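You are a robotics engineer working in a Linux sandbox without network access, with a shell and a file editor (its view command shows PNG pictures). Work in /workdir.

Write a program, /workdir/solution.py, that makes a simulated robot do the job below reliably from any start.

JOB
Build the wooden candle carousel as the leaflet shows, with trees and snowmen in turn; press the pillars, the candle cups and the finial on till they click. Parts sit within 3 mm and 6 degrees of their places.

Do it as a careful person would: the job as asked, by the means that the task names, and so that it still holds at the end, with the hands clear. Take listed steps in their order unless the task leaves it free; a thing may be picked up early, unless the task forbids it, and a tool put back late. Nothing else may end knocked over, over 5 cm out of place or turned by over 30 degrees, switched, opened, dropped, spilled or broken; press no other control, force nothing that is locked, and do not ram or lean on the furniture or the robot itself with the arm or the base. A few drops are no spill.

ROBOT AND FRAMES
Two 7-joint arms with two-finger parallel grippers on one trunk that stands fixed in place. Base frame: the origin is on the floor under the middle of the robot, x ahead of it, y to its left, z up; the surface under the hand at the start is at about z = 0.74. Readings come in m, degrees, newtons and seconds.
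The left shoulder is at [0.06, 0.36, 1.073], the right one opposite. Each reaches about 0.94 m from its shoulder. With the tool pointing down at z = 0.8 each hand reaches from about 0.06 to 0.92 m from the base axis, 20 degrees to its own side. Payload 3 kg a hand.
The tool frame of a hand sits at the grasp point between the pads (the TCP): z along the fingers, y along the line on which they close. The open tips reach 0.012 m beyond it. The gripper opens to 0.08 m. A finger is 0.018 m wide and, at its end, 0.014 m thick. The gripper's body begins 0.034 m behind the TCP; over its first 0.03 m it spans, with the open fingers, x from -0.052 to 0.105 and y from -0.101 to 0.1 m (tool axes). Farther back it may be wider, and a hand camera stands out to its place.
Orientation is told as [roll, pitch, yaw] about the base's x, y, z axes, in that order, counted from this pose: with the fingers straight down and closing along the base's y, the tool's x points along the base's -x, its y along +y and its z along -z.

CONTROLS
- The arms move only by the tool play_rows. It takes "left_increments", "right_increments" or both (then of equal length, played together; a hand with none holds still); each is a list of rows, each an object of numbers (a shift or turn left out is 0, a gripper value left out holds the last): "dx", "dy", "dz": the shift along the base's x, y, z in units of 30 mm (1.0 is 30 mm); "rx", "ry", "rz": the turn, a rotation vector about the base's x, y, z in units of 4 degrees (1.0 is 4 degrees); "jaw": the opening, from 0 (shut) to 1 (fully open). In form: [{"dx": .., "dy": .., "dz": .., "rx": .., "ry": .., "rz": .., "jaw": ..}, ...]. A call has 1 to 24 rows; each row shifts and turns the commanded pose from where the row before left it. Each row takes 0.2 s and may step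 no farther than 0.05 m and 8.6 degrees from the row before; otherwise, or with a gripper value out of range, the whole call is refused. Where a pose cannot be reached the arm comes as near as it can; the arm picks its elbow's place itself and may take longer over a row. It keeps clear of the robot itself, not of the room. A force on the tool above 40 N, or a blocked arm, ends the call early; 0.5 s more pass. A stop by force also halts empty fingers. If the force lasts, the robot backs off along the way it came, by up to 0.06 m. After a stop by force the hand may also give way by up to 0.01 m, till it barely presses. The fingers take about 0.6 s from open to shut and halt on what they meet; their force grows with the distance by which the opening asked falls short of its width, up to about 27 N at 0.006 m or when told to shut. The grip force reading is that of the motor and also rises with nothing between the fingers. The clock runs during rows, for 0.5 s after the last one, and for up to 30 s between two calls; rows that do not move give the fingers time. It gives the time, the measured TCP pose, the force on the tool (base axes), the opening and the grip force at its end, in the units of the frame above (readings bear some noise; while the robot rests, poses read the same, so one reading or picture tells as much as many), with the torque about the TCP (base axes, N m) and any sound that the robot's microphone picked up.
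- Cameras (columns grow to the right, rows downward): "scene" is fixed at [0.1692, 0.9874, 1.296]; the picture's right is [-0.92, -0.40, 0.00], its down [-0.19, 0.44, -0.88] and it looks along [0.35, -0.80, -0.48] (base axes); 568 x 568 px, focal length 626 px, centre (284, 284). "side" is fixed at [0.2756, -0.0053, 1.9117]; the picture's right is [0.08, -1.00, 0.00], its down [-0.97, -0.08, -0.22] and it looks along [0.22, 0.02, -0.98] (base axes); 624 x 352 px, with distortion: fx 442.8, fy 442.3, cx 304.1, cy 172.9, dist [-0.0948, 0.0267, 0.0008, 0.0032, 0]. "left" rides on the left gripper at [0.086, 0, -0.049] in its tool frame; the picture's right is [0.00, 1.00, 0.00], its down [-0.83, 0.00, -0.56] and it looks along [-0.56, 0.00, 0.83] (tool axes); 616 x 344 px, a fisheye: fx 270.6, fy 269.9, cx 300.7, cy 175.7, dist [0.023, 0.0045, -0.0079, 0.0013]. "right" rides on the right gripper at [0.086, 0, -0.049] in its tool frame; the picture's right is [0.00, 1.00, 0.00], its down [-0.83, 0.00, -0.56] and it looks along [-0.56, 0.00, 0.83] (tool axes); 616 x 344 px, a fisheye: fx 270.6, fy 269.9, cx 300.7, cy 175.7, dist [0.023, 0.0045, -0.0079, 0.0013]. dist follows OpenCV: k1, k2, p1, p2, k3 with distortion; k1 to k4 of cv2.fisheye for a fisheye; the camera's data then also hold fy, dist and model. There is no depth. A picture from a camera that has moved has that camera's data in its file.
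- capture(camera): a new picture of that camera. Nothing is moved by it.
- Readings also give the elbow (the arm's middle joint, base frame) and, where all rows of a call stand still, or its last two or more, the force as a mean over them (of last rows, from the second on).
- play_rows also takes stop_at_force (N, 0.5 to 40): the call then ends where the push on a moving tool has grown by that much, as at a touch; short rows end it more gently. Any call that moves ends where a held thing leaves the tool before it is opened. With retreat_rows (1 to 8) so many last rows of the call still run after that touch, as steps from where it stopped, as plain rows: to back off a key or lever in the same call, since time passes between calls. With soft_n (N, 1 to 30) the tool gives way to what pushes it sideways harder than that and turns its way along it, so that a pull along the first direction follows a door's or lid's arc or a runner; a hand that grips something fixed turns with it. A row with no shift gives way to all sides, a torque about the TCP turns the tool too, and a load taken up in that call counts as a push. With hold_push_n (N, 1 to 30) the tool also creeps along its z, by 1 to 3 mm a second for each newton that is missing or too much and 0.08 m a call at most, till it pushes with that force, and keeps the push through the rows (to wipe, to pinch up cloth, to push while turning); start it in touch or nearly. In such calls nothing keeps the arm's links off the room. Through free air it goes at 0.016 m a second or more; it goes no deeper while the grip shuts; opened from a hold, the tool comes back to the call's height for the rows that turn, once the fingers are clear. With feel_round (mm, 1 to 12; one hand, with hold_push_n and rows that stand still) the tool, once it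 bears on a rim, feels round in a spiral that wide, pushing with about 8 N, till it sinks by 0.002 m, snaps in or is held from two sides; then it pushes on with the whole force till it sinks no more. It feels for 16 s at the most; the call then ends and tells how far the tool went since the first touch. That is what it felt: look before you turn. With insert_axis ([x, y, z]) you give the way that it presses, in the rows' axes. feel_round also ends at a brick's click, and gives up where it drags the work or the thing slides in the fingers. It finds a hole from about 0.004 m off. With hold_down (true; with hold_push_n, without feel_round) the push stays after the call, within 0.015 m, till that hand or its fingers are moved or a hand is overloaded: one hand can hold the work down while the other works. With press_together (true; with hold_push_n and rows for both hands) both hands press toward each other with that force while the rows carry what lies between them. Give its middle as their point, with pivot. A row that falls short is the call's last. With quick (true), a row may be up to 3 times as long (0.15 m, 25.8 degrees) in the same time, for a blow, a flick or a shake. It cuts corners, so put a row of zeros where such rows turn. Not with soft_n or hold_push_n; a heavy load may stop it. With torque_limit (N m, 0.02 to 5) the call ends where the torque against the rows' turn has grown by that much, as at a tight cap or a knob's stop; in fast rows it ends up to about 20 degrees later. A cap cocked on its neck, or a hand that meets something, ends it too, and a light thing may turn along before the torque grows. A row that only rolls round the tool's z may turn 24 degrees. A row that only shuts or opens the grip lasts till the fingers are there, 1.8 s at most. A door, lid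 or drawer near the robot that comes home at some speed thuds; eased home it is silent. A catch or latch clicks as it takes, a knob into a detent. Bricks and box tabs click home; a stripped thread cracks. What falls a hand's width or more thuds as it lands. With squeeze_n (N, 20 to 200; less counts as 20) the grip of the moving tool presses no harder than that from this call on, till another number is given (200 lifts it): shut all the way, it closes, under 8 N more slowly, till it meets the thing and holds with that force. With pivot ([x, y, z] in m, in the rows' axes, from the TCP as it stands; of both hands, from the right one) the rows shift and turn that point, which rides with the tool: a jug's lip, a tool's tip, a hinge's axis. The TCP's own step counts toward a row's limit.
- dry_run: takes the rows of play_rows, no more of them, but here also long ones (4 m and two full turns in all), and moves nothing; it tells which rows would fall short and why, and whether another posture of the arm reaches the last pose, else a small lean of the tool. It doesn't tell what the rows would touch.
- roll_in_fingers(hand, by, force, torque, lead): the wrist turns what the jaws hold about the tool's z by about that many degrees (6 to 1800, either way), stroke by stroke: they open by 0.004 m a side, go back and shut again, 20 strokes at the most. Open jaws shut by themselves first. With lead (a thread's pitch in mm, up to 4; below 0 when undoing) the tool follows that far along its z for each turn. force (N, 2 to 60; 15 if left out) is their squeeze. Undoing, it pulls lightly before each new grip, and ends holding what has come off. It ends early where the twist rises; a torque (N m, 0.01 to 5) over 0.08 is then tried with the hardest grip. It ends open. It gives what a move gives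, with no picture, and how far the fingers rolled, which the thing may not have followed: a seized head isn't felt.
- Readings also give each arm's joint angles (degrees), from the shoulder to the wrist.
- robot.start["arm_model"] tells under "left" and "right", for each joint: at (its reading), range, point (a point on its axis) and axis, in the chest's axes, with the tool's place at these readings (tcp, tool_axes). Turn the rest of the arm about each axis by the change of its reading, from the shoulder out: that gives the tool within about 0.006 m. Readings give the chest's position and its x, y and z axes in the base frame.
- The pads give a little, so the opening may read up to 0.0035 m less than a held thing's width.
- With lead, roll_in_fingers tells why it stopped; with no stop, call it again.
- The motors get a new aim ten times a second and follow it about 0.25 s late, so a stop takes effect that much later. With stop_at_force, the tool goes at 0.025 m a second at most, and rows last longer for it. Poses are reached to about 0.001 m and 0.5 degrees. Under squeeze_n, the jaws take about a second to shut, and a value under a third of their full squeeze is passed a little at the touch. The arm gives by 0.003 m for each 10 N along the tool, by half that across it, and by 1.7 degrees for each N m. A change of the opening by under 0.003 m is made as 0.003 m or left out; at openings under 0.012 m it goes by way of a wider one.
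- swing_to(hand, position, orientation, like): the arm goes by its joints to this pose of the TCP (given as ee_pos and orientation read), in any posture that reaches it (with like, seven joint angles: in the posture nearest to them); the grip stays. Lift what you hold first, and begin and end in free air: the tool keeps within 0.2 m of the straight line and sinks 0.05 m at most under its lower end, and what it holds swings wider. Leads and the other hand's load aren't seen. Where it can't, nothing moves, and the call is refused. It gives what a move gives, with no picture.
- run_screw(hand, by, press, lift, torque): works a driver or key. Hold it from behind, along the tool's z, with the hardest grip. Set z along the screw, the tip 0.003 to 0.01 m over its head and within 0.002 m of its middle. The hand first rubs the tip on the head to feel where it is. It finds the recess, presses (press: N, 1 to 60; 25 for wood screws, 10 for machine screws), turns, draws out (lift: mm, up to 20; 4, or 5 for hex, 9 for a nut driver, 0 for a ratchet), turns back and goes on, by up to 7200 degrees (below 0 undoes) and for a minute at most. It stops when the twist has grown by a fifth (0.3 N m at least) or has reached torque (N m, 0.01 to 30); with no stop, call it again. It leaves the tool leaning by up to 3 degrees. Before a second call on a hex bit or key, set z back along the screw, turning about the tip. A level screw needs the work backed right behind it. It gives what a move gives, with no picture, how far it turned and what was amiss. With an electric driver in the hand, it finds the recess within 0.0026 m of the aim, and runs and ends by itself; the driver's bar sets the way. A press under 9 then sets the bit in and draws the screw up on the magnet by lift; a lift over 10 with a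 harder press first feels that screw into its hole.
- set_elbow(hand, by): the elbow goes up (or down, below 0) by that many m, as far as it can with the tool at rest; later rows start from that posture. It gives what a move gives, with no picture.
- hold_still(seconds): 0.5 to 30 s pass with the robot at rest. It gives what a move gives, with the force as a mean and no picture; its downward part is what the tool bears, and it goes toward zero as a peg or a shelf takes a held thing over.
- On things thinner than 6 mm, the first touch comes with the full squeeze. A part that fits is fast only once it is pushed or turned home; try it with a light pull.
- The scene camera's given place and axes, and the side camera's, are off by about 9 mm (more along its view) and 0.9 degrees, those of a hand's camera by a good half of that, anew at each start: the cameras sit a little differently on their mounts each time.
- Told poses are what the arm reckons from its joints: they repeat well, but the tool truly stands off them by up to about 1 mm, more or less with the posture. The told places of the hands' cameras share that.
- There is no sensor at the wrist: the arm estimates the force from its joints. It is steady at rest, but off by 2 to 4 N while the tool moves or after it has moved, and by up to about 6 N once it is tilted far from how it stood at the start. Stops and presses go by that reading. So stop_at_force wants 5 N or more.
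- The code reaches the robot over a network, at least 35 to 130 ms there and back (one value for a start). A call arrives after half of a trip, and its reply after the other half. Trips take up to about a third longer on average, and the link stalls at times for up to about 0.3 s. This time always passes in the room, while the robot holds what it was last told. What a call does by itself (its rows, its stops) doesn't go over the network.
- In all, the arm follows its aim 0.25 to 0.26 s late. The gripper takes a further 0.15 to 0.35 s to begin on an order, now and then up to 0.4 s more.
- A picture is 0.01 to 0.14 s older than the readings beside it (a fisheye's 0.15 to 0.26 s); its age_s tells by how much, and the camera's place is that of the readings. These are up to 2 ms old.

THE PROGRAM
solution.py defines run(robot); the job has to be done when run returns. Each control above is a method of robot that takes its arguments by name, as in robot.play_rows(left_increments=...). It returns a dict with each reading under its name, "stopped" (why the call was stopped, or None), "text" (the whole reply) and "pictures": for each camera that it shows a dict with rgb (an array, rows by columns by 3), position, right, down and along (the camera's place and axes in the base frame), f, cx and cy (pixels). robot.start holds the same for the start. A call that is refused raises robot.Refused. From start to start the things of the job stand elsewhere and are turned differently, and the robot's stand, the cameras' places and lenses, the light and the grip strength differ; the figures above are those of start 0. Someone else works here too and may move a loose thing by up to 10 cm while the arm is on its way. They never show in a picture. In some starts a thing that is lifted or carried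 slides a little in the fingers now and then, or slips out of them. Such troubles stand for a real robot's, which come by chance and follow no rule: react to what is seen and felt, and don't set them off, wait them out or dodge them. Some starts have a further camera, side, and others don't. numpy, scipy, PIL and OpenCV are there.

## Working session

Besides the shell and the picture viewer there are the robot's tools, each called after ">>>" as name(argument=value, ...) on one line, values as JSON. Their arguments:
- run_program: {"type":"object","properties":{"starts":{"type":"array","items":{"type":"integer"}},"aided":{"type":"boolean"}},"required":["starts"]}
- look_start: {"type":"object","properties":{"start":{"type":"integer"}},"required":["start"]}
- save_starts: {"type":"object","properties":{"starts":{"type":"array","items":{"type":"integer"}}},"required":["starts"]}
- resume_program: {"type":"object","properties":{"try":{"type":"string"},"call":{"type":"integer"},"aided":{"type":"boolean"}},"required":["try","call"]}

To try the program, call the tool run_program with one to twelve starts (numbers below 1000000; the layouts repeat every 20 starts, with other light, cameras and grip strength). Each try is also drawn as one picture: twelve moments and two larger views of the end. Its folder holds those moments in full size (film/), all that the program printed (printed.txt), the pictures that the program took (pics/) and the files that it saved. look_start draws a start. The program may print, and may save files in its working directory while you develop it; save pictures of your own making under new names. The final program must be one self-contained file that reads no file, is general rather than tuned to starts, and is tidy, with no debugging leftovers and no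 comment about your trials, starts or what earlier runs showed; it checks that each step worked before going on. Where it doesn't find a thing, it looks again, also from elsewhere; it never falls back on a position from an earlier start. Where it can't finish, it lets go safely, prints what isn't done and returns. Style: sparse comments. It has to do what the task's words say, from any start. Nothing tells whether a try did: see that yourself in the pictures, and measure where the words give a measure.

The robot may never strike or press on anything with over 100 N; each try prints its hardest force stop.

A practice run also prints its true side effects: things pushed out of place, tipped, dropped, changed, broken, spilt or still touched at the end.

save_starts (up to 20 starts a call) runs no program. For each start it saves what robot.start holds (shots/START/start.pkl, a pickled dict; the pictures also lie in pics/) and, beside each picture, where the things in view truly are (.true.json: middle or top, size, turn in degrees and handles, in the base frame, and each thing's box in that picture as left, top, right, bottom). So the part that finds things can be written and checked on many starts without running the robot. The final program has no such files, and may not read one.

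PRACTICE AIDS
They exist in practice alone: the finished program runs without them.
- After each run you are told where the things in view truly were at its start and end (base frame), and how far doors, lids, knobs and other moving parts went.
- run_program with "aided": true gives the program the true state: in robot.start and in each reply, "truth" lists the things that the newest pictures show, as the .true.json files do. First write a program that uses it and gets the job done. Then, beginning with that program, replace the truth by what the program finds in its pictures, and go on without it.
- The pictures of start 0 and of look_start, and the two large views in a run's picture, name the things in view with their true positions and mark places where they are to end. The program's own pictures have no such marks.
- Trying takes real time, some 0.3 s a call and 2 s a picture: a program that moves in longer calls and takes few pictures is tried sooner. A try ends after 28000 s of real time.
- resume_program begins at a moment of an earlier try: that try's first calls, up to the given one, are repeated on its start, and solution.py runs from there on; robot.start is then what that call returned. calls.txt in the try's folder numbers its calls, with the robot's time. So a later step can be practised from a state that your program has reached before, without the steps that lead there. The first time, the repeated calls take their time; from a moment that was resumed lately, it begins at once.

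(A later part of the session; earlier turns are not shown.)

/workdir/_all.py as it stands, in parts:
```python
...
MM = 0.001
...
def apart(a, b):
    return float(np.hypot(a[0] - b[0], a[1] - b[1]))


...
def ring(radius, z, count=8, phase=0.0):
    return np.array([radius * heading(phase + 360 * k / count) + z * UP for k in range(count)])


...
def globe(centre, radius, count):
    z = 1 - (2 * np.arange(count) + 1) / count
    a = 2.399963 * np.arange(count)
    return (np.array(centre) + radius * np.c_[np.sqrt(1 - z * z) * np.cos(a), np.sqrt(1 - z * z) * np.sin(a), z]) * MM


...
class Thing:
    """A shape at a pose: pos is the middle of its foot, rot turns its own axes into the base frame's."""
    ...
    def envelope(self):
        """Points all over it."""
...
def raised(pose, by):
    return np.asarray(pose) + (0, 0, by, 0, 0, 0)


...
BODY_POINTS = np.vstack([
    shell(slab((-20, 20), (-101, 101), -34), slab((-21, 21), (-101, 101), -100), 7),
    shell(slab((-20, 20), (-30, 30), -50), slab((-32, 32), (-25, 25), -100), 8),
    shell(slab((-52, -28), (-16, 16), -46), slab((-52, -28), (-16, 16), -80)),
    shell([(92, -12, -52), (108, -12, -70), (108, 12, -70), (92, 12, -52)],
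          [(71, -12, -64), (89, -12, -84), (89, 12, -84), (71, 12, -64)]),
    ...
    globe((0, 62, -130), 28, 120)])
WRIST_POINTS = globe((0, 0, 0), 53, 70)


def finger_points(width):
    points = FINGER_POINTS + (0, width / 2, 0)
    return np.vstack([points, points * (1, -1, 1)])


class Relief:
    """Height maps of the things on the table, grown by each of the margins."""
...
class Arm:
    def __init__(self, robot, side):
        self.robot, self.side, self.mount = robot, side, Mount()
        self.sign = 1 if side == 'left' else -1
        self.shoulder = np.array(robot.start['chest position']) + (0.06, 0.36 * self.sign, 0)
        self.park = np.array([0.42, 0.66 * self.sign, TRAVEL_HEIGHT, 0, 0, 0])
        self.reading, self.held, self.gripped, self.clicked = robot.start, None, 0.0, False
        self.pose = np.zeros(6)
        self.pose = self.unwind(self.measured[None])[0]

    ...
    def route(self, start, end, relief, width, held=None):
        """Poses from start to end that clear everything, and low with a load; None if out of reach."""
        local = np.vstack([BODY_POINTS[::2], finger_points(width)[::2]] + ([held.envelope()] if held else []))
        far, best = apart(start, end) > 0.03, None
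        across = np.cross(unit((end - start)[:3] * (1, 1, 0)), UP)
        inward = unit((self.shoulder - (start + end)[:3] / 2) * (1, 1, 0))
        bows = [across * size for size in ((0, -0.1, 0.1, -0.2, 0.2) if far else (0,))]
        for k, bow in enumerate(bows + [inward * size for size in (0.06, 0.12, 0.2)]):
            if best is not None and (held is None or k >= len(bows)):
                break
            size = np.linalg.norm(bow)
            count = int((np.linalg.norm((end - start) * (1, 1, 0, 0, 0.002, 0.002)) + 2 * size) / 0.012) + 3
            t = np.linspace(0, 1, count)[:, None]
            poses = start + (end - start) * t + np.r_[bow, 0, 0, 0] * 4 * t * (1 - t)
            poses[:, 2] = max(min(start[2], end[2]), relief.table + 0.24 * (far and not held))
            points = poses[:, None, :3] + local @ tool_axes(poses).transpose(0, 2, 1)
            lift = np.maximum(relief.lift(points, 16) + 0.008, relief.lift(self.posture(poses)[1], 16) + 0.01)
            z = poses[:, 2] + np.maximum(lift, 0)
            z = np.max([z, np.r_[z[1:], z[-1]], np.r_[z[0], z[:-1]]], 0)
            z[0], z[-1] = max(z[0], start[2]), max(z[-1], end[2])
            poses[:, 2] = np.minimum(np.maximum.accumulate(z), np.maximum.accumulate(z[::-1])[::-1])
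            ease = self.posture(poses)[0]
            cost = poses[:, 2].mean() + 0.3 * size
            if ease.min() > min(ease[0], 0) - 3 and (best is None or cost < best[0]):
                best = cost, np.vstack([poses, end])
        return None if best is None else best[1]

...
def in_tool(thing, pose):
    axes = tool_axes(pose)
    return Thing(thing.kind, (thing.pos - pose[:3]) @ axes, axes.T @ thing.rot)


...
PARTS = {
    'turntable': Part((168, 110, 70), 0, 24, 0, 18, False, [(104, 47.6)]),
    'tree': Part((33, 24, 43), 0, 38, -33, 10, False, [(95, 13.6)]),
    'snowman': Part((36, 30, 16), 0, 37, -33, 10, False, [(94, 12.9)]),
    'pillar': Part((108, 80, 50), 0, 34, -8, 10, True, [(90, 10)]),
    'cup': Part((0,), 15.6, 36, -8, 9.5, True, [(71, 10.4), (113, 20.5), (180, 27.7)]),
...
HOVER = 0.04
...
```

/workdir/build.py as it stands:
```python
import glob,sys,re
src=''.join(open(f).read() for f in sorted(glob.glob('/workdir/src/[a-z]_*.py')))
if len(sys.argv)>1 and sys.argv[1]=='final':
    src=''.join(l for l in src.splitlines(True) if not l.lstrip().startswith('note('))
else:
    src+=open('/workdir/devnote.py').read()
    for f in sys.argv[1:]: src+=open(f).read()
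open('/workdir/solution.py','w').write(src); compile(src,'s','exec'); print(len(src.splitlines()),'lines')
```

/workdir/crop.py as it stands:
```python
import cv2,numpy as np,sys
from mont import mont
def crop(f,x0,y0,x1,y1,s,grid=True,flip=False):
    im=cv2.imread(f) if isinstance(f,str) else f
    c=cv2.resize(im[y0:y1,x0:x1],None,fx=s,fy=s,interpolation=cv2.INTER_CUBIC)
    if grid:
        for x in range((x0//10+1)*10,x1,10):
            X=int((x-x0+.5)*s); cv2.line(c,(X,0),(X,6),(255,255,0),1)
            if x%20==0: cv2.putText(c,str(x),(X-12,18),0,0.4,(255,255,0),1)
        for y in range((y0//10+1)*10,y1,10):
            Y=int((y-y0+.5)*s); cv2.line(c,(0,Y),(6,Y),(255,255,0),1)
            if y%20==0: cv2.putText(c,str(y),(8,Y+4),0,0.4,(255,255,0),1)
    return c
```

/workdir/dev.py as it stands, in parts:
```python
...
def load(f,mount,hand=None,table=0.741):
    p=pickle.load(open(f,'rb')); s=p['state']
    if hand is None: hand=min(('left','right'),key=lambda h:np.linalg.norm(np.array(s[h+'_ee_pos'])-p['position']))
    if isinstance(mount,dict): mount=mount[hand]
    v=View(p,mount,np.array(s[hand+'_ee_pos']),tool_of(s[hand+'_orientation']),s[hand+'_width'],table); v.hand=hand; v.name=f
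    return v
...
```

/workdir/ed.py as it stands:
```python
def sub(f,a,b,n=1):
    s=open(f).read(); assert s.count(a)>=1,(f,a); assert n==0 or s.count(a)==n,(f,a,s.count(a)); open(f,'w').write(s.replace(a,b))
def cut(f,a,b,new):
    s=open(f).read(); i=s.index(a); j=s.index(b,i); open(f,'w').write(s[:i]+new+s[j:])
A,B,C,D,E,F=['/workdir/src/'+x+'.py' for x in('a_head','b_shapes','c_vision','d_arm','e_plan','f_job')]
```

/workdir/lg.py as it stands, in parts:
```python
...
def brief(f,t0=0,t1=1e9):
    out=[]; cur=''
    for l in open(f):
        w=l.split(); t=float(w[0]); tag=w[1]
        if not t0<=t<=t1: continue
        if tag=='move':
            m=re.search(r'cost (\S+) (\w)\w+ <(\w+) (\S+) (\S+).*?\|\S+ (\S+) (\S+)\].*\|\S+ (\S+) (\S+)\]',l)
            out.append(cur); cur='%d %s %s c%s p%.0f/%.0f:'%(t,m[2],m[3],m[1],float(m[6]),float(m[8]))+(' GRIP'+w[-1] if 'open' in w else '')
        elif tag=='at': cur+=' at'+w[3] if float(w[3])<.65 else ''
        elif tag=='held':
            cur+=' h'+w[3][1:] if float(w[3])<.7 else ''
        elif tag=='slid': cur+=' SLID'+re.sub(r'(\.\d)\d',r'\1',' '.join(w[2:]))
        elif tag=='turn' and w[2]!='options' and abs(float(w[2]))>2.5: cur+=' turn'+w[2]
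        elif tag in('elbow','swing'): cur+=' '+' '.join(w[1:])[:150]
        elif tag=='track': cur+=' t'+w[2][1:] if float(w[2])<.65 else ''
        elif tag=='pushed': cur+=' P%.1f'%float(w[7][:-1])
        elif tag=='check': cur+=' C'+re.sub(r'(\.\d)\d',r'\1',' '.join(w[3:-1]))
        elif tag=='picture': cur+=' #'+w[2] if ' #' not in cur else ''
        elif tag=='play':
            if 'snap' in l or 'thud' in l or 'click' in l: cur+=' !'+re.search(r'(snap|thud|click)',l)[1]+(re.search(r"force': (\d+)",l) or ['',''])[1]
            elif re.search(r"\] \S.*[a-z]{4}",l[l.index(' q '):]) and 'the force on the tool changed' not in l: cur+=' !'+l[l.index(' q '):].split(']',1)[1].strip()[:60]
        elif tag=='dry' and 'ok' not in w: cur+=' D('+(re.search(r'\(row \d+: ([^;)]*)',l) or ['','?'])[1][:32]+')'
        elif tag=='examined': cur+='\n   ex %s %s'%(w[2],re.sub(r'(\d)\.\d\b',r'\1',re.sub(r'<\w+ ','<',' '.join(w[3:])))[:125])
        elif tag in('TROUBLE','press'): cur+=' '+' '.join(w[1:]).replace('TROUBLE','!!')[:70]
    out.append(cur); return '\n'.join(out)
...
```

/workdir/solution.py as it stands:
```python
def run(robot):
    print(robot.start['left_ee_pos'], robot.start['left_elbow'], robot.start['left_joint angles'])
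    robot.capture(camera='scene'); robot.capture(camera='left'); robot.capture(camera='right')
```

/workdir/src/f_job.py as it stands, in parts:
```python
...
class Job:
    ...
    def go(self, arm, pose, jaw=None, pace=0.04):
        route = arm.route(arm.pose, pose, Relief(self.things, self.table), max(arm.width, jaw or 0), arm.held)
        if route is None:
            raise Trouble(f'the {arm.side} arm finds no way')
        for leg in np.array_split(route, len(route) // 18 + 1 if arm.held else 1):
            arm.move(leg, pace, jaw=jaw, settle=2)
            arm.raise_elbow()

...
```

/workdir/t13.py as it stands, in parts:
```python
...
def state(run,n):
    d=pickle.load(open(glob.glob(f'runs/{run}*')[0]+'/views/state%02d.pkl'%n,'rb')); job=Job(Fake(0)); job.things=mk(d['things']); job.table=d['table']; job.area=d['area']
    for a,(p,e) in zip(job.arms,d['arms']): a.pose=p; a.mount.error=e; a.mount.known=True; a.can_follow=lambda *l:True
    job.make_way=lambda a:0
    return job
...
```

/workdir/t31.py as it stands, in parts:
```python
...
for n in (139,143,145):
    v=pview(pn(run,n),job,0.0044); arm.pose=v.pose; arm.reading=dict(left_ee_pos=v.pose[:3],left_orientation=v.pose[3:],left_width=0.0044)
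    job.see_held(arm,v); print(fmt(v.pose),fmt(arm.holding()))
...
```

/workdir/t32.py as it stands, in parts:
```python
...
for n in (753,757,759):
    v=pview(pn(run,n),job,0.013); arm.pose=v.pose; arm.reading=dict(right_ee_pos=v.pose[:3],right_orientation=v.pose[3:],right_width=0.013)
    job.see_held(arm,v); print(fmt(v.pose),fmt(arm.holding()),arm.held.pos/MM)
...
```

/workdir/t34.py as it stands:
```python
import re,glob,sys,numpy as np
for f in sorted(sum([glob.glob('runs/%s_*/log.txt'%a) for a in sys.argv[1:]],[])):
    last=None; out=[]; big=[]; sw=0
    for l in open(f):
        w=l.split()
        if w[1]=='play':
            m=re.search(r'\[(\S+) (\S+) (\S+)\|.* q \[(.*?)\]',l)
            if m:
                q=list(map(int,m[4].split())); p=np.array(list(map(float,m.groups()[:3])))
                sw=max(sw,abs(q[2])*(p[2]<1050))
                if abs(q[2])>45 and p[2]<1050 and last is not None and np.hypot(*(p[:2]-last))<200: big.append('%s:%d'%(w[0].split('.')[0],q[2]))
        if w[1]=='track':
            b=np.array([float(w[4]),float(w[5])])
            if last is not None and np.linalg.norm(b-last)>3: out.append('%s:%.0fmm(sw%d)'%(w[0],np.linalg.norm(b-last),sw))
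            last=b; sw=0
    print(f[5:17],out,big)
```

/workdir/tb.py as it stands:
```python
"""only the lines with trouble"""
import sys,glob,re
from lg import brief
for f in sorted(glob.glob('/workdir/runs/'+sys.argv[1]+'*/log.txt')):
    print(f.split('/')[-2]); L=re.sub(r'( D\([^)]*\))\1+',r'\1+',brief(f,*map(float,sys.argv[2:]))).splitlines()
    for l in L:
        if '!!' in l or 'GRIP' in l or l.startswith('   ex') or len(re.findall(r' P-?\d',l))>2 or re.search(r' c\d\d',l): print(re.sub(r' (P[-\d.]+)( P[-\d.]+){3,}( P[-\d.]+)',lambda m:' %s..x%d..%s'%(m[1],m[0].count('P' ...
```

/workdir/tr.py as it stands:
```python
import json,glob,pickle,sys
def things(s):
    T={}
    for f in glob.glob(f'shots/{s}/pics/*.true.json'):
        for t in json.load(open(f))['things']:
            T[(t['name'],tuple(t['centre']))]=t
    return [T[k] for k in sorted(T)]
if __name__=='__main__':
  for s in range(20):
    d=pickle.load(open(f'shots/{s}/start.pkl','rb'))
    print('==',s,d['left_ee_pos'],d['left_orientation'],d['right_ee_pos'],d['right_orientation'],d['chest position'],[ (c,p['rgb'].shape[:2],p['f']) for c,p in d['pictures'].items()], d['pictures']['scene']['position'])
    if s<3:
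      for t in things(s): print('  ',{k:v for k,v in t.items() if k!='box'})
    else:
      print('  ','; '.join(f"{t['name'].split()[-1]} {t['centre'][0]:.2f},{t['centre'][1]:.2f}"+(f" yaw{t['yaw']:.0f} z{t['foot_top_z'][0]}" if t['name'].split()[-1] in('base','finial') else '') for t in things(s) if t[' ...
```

View /workdir/v/a.jpg

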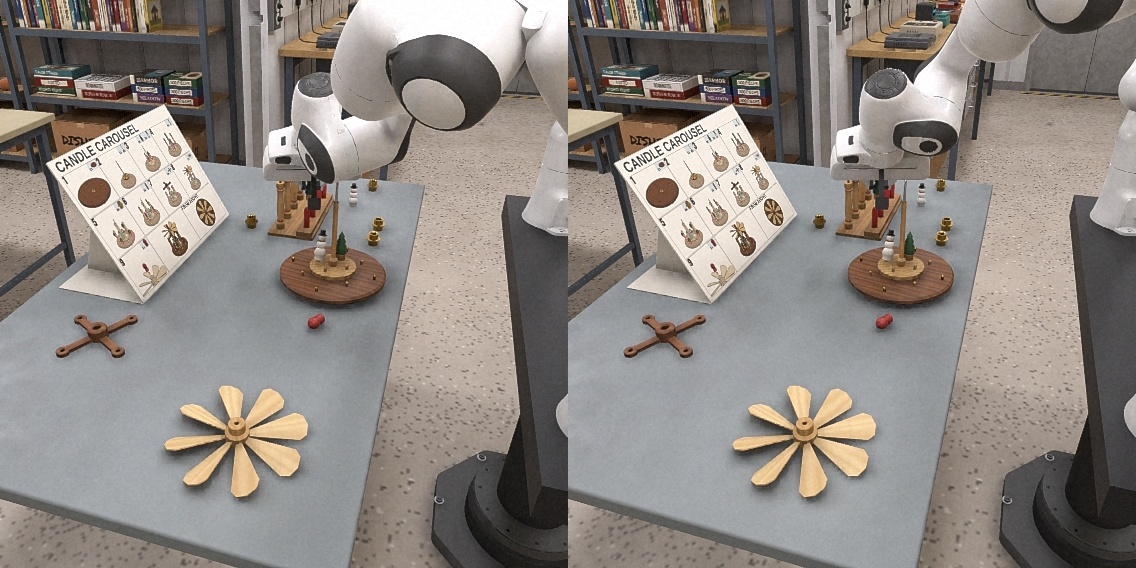

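```bash
cd /workdir && cat > e26.py <<'EOF'
from ed import *
sub(F, """        for leg in np.array_split(route, len(route) // 18 + 1 if arm.held else 1):
""", """        for leg in (route[:-1], pose) if route[-2, 2] > pose[2] + 0.01 else (route,):
""")
sub(D, """WRIST_POINTS = globe((0, 0, 0), 53, 70)
""", """WRIST_POINTS = globe((0, 0, 0), 53, 70)
# On its way the arm may swing the wrist to any side of the hand.
SWEPT_POINTS = np.vstack([globe(centre, 53, 70) for centre in ring(97, -207, 12)])
""")
sub(D, """        local = np.vstack([BODY_POINTS[::2], finger_points(width)[::2]] + ([held.envelope()] if held else []))
""", """        local = np.vstack([BODY_POINTS[::2], SWEPT_POINTS, finger_points(width)[::2]]
                          + ([held.envelope()] if held else []))
""")
EOF
grep -n "^def globe" -A6 src/*.py; grep -n "^def ring" -A4 src/*.py; python3 e26.py && python3 build.py && cat > t35.py <<'EOF'
# route heights with and without the swept wrist, over logged moves
import os; os.environ['NOTE']='off'
from dev import *
import _all,re,glob
class R: start={'chest position':[0,0,1.073],'left_ee_pos':[.5,.3,1],'right_ee_pos':[.5,-.3,1],'left_orientation':[0,0,0],'right_orientation':[0,0,0]}
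arms={s:Arm(R,s) for s in('left','right')}; SW=_all.SWEPT_POINTS; res={}
for run in sorted(glob.glob('runs/034_*')):
    st=None
    for l in open(run+'/log.txt'):
        w=l.split()
        if w[1]=='state': st=pickle.load(open(run+'/views/state%02d.pkl'%int(w[2]),'rb'))
        if w[1]=='move' and 'open' not in w:
            P=[np.array(list(map(float,x.replace('|',' ').split()))) for x in re.findall(r'\[([^\]]*\|[^\]]*)\]',l)]
            for p in P: p[:3]/=1000
            m=re.search(r'<(\w+) (\S+) (\S+)',l); th=[Thing(k,p,r) for k,p,r,s,f in st['things']]
            part=min([t for t in th if t.kind==m[1]],key=lambda t:apart(t.pos,np.array([float(m[2]),float(m[3]),0])/1000))
            rel=Relief([t for t in th if t is not part],st['table']); out=[]
            for sw in (SW[:0],SW):
                _all.SWEPT_POINTS=sw
                r=arms[w[4]].route(raised(P[0],.02),raised(P[1],PARTS[part.kind].depth*MM+HOVER),rel,0.03,in_tool(part,P[0]))
                out+=[np.nan,np.nan] if r is None else [r[:,2].max(),r[:,2].mean()]
            res.setdefault(part.kind,[]).append(out)
for k,v in res.items():
    v=np.array(v)*1000; print(k,len(v),'none',np.isnan(v[:,0]).sum(),np.isnan(v[:,2]).sum(),np.nanmean(v,0).round(),'most',np.nanmax(v[:,2]-v[:,0]).round())
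EOF
python3 t35.py
```

```text
src/b_shapes.py:115:def globe(centre, radius, count):
src/b_shapes.py-116-    z = 1 - (2 * np.arange(count) + 1) / count
src/b_shapes.py-117-    a = 2.399963 * np.arange(count)
src/b_shapes.py-118-    return (np.array(centre) + radius * np.c_[np.sqrt(1 - z * z) * np.cos(a), np.sqrt(1 - z * z) * np.sin(a), z]) * MM
src/b_shapes.py-119-
src/b_shapes.py-120-
src/b_shapes.py-121-def blade(angle):
src/b_shapes.py:107:def ring(radius, z, count=8, phase=0.0):
src/b_shapes.py-108-    return np.array([radius * heading(phase + 360 * k / count) + z * UP for k in range(count)])
src/b_shapes.py-109-
src/b_shapes.py-110-
src/b_shapes.py-111-def stem(low, high, count=4):
2056 lines
turntable 10 none 0 0 [992. 962. 992. 962.] most 0.0
tree 25 none 0 0 [957. 861. 957. 865.] most 0.0
snowman 22 none 0 0 [981. 865. 980. 876.] most 31.0
pillar 40 none 0 0 [971. 925. 971. 925.] most 0.0
cup 41 none 0 0 [925. 856. 925. 857.] most 0.0
candle 40 none 0 0 [908. 858. 908. 858.] most 0.0
frame 11 none 0 0 [1013.  865. 1013.  865.] most 0.0
fan 10 none 0 0 [1033.  901. 1033.  901.] most 0.0
finial 12 none 0 0 [998. 890. 998. 896.] most 0.0
```

>>> run_program(starts=[429,437,438,439])

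```text
start 429: the program ran to its end; ended at 1193 s after 654 calls; force stops 0; side effects: none; picture: runs/038_start429/film.png
truly, at the start (base frame, m): carousel base middle [0.528, 0.055, 0.761], turned 174.0 degrees; carousel turntable middle [0.74, 0.057, 0.835], turned -66.0 degrees; wooden snowman middle [0.527, -0.118, 0.77], turned 55.0 degrees; red candle middle [0.628, -0.11, 0.779], turned -90.0 degrees; wooden fir tree middle [0.592, -0.414, 0.771], turned -138.0 degrees; red candle middle [0.628, -0.17, 0.779], turned -90.0 degrees; wooden snowman middle [0.552, -0.305, 0.77], turned 0.0 degrees; red candle middle [0.628, -0.23, 0.779], turned -90.0 degrees; wooden fir tree middle [0.484, -0.283, 0.771], turned 69.0 degrees; red candle middle [0.628, -0.29, 0.779], turned -90.0 degrees; carousel top frame middle [0.879, 0.378, 0.751], turned 16.0 degrees; carousel fan middle [0.563, 0.53, 0.757], turned -18.0 degrees; carousel pillar middle [0.692, -0.11, 0.81], turned -90.0 degrees; candle cup middle [0.469, -0.184, 0.754], turned 120.0 degrees; carousel pillar middle [0.692, -0.17, 0.81], turned -90.0 degrees; candle cup middle [0.765, -0.111, 0.754], turned 170.0 degrees
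truly, at the end (base frame, m): carousel base middle [0.527, 0.056, 0.761], turned 173.0 degrees; carousel turntable middle [0.527, 0.055, 0.86], turned 156.0 degrees; wooden snowman middle [0.514, 0.026, 0.804], turned -72.0 degrees; red candle middle [0.439, 0.066, 0.81], turned -66.0 degrees; wooden fir tree middle [0.498, 0.069, 0.805], turned 82.0 degrees; red candle middle [0.537, 0.144, 0.81], turned -101.0 degrees; wooden snowman middle [0.54, 0.085, 0.804], turned 138.0 degrees; red candle middle [0.517, -0.032, 0.81], turned -91.0 degrees; wooden fir tree middle [0.556, 0.042, 0.805], turned 81.0 degrees; red candle middle [0.615, 0.045, 0.81], turned -78.0 degrees; carousel top frame middle [0.527, 0.056, 0.888], turned -97.0 degrees; carousel fan middle [0.527, 0.055, 0.929], turned -17.0 degrees; carousel pillar middle [0.486, 0.108, 0.825], turned -89.0 degrees; candle cup middle [0.614, 0.046, 0.776], turned 123.0 degrees; carousel pillar middle [0.475, 0.015, 0.825], turned -92.0 degrees; candle cup middle [0.439, 0.066, 0.776], turned 169.0 degrees
the cup is not where it was; looking again
The carousel is built.

start 437: the program ran to its end; ended at 1551 s after 856 calls; force stops 0; side effects: none; picture: runs/038_start437/film.png
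truly, at the start (base frame, m): carousel base middle [0.564, 0.13, 0.761], turned -95.0 degrees; carousel turntable middle [0.648, 0.343, 0.835], turned -103.0 degrees; wooden snowman middle [0.383, 0.266, 0.77], turned 27.0 degrees; red candle middle [0.578, -0.06, 0.779], turned -90.0 degrees; wooden fir tree middle [0.735, -0.221, 0.771], turned 33.0 degrees; red candle middle [0.578, -0.12, 0.779], turned -90.0 degrees; wooden snowman middle [0.389, 0.069, 0.77], turned -123.0 degrees; red candle middle [0.578, -0.18, 0.779], turned -90.0 degrees; wooden fir tree middle [0.513, -0.125, 0.771], turned -47.0 degrees; red candle middle [0.578, -0.24, 0.779], turned -90.0 degrees; carousel top frame middle [0.726, 0.521, 0.751], turned -89.0 degrees; carousel fan middle [0.448, 0.566, 0.757], turned -151.0 degrees; carousel pillar middle [0.642, -0.06, 0.81], turned -90.0 degrees; candle cup middle [0.489, -0.287, 0.754], turned -144.0 degrees; carousel pillar middle [0.642, -0.12, 0.81], turned -90.0 degrees; candle cup middle [0.502, -0.357, 0.754], turned -84.0 degrees
truly, at the end (base frame, m): carousel base middle [0.563, 0.13, 0.761], turned -95.0 degrees; carousel turntable middle [0.563, 0.129, 0.86], turned -162.0 degrees; wooden snowman middle [0.594, 0.139, 0.804], turned -14.0 degrees; red candle middle [0.475, 0.138, 0.81], turned -66.0 degrees; wooden fir tree middle [0.573, 0.099, 0.805], turned 21.0 degrees; red candle middle [0.651, 0.122, 0.81], turned -66.0 degrees; wooden snowman middle [0.533, 0.12, 0.804], turned 129.0 degrees; red candle middle [0.571, 0.217, 0.81], turned -90.0 degrees; wooden fir tree middle [0.553, 0.16, 0.805], turned -130.0 degrees; red candle middle [0.555, 0.042, 0.81], turned -114.0 degrees; carousel top frame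 middle [0.564, 0.129, 0.888], turned 175.0 degrees; carousel fan middle [0.563, 0.129, 0.929], turned -151.0 degrees; carousel pillar middle [0.521, 0.18, 0.825], turned -88.0 degrees; candle cup middle [0.476, 0.138, 0.776], turned -120.0 degrees; carousel pillar middle [0.614, 0.172, 0.825], turned -90.0 degrees; candle cup middle [0.555, 0.042, 0.776], turned -157.0 degrees
the right arm stopped: stopped in row 7 (right hand): the held thing left the tool; the commanded pose is now the measured one; looking again
the cup is not where it was; looking again
The carousel is built.

start 438: the program ran to its end; ended at 1289 s after 669 calls; force stops 0; side effects: none; picture: runs/038_start438/film.png
truly, at the start (base frame, m): carousel base middle [0.62, 0.09, 0.761], turned -90.0 degrees; carousel turntable middle [0.707, 0.292, 0.835], turned -92.0 degrees; wooden snowman middle [0.408, 0.072, 0.77], turned -44.0 degrees; red candle middle [0.607, -0.13, 0.779], turned -90.0 degrees; wooden fir tree middle [0.506, -0.279, 0.771], turned -128.0 degrees; red candle middle [0.608, -0.19, 0.779], turned -90.0 degrees; wooden snowman middle [0.463, 0.063, 0.77], turned 4.0 degrees; red candle middle [0.608, -0.25, 0.779], turned -90.0 degrees; wooden fir tree middle [0.74, -0.296, 0.771], turned -73.0 degrees; red candle middle [0.608, -0.31, 0.779], turned -90.0 degrees; carousel top frame middle [0.757, 0.456, 0.751], turned 63.0 degrees; carousel fan middle [0.497, 0.365, 0.757], turned -59.0 degrees; carousel pillar middle [0.671, -0.13, 0.81], turned -90.0 degrees; candle cup middle [0.43, -0.093, 0.754], turned 51.0 degrees; carousel pillar middle [0.672, -0.19, 0.81], turned -90.0 degrees; candle cup middle [0.74, -0.065, 0.754], turned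 -1.0 degrees
truly, at the end (base frame, m): carousel base middle [0.619, 0.09, 0.761], turned -89.0 degrees; carousel turntable middle [0.619, 0.09, 0.86], turned -10.0 degrees; wooden snowman middle [0.587, 0.096, 0.804], turned 61.0 degrees; red candle middle [0.707, 0.092, 0.81], turned -127.0 degrees; wooden fir tree middle [0.624, 0.122, 0.805], turned 146.0 degrees; red candle middle [0.617, 0.178, 0.81], turned -89.0 degrees; wooden snowman middle [0.65, 0.084, 0.804], turned 49.0 degrees; red candle middle [0.531, 0.088, 0.81], turned 175.0 degrees; wooden fir tree middle [0.613, 0.059, 0.805], turned -108.0 degrees; red candle middle [0.621, 0.002, 0.81], turned -89.0 degrees; carousel top frame middle [0.62, 0.09, 0.888], turned 2.0 degrees; carousel fan middle [0.619, 0.091, 0.929], turned -59.0 degrees; carousel pillar middle [0.665, 0.138, 0.825], turned -112.0 degrees; candle cup middle [0.707, 0.092, 0.776], turned 24.0 degrees; carousel pillar middle [0.574, 0.043, 0.825], turned -88.0 degrees; candle cup middle [0.531, 0.088, 0.776], turned 0.0 degrees
the cup is not where it was; looking again
The carousel is built.

start 439: the program ran to its end; ended at 1136 s after 602 calls; force stops 0; side effects: none; picture: runs/038_start439/film.png
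truly, at the start (base frame, m): carousel base middle [0.524, 0.11, 0.761], turned -62.0 degrees; carousel turntable middle [0.582, 0.329, 0.835], turned -87.0 degrees; wooden snowman middle [0.317, -0.02, 0.77], turned -142.0 degrees; red candle middle [0.555, -0.091, 0.779], turned -85.0 degrees; wooden fir tree middle [0.43, -0.166, 0.771], turned 3.0 degrees; red candle middle [0.56, -0.15, 0.779], turned -85.0 degrees; wooden snowman middle [0.326, 0.158, 0.77], turned -91.0 degrees; red candle middle [0.565, -0.21, 0.779], turned -85.0 degrees; wooden fir tree middle [0.474, -0.072, 0.771], turned -73.0 degrees; red candle middle [0.57, -0.27, 0.779], turned -85.0 degrees; carousel top frame middle [0.736, 0.479, 0.751], turned -22.0 degrees; carousel fan middle [0.379, 0.431, 0.757], turned -108.0 degrees; carousel pillar middle [0.619, -0.085, 0.81], turned -85.0 degrees; candle cup middle [0.32, 0.247, 0.754], turned 171.0 degrees; carousel pillar middle [0.624, -0.145, 0.81], turned -85.0 degrees; candle cup middle [0.38, -0.116, 0.754], turned -62.0 degrees
truly, at the end (base frame, m): carousel base middle [0.523, 0.11, 0.761], turned -63.0 degrees; carousel turntable middle [0.522, 0.11, 0.86], turned 136.0 degrees; wooden snowman middle [0.5, 0.087, 0.804], turned 82.0 degrees; red candle middle [0.601, 0.15, 0.81], turned -98.0 degrees; wooden fir tree middle [0.499, 0.133, 0.805], turned -159.0 degrees; red candle middle [0.444, 0.07, 0.81], turned -37.0 degrees; wooden snowman middle [0.544, 0.133, 0.804], turned -91.0 degrees; red candle middle [0.482, 0.189, 0.81], turned -85.0 degrees; wooden fir tree middle [0.545, 0.088, 0.805], turned -128.0 degrees; red candle middle [0.563, 0.031, 0.81], turned -86.0 degrees; carousel top frame middle [0.523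, 0.111, 0.888], turned -63.0 degrees; carousel fan middle [0.523, 0.11, 0.929], turned -110.0 degrees; carousel pillar middle [0.543, 0.173, 0.825], turned -86.0 degrees; candle cup middle [0.444, 0.07, 0.776], turned 169.0 degrees; carousel pillar middle [0.46, 0.13, 0.825], turned -84.0 degrees; candle cup middle [0.601, 0.15, 0.776], turned -52.0 degrees
The carousel is built.
```

```bash
cd /workdir && python3 t34.py 038 | cut -c1-200; python3 tb.py 038 | grep -v "^   ex 4 <.*tip8" | cut -c1-200
```

```text
038_start429 [] ['1070:65', '1071:65', '1072:47', '1076:46', '1078:46']
038_start437 [] []
038_start438 [] ['412:70', '414:69']
038_start439 [] []
038_start429
652 r cup c0.5 p-16/-16: #79 at0.00 !! the cup is not where it was
038_start437
830 r cup c1.0 p-8/-8: #86 !stopped in row 7 (right hand): the held thing left the tool; !! the right arm stopped: stopped in row 7 (right hand): the held thin
963 r cup c1.3 p-8/-8: #102 at0.37 !! the cup is not where it was
   ex 4 <495 -195 749 tip65 -134> [0.91 <495 -195 750 tip65 -134> 0.49 <493 -194 764 tip123 -128> 0.49 <479 -210 747 tip49 42>]
038_start438
748 l cup c0.9 p-16/-16: #84 at0.00 !! the cup is not where it was
038_start439
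```

```bash
cd /workdir && python3 build.py final && python3 lint.py; rm -rf src_039 && cp -r src src_039 && cp solution.py final_039.py && diff final_020.py solution.py; grep -n -E "note|open\(|truth|pickle" solution.py | head
```

```text
1985 lines
unused global run
unused local outline eye
long []
note 0
633a634
>         scores *= feet[:, 2] + axis[2] * shape.height / 2 > relief.table - cell
770a772,773
> # On its way the arm may swing the wrist to any side of the hand.
> SWEPT_POINTS = np.vstack([globe(centre, 53, 70) for centre in ring(97, -207, 12)])
882c885,886
<         local = np.vstack([BODY_POINTS[::2], finger_points(width)[::2]] + ([held.envelope()] if held else []))
---
>         local = np.vstack([BODY_POINTS[::2], SWEPT_POINTS, finger_points(width)[::2]]
>                           + ([held.envelope()] if held else []))
1338,1339c1342,1344
<         arm.move(route, pace, jaw=jaw, settle=2)
<         arm.raise_elbow()
---
>         for leg in (route[:-1], pose) if route[-2, 2] > pose[2] + 0.01 else (route,):
>             arm.move(leg, pace, jaw=jaw, settle=2)
>             arm.raise_elbow()
1680a1686,1688
>     def is_down(self, arm, seat):
>         return arm.holding().pos[2] - self.table < seat.pos[2] - self.one('base').pos[2] + 5 * MM
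> 
1694c1702
<         for ahead, across in FEELS:
---
>         for k, (ahead, across) in enumerate(FEELS):
1699,1700c1707,1709
<             gap = (arm.holding().pos[2] - self.table) - (seat.pos[2] - self.one('base').pos[2])
<             if gap < 5 * MM:
---
>             if k % 6 == 0 and not self.is_down(arm, seat):
>                 self.see_held(arm, self.look(arm))
>             if self.is_down(arm, seat):
```

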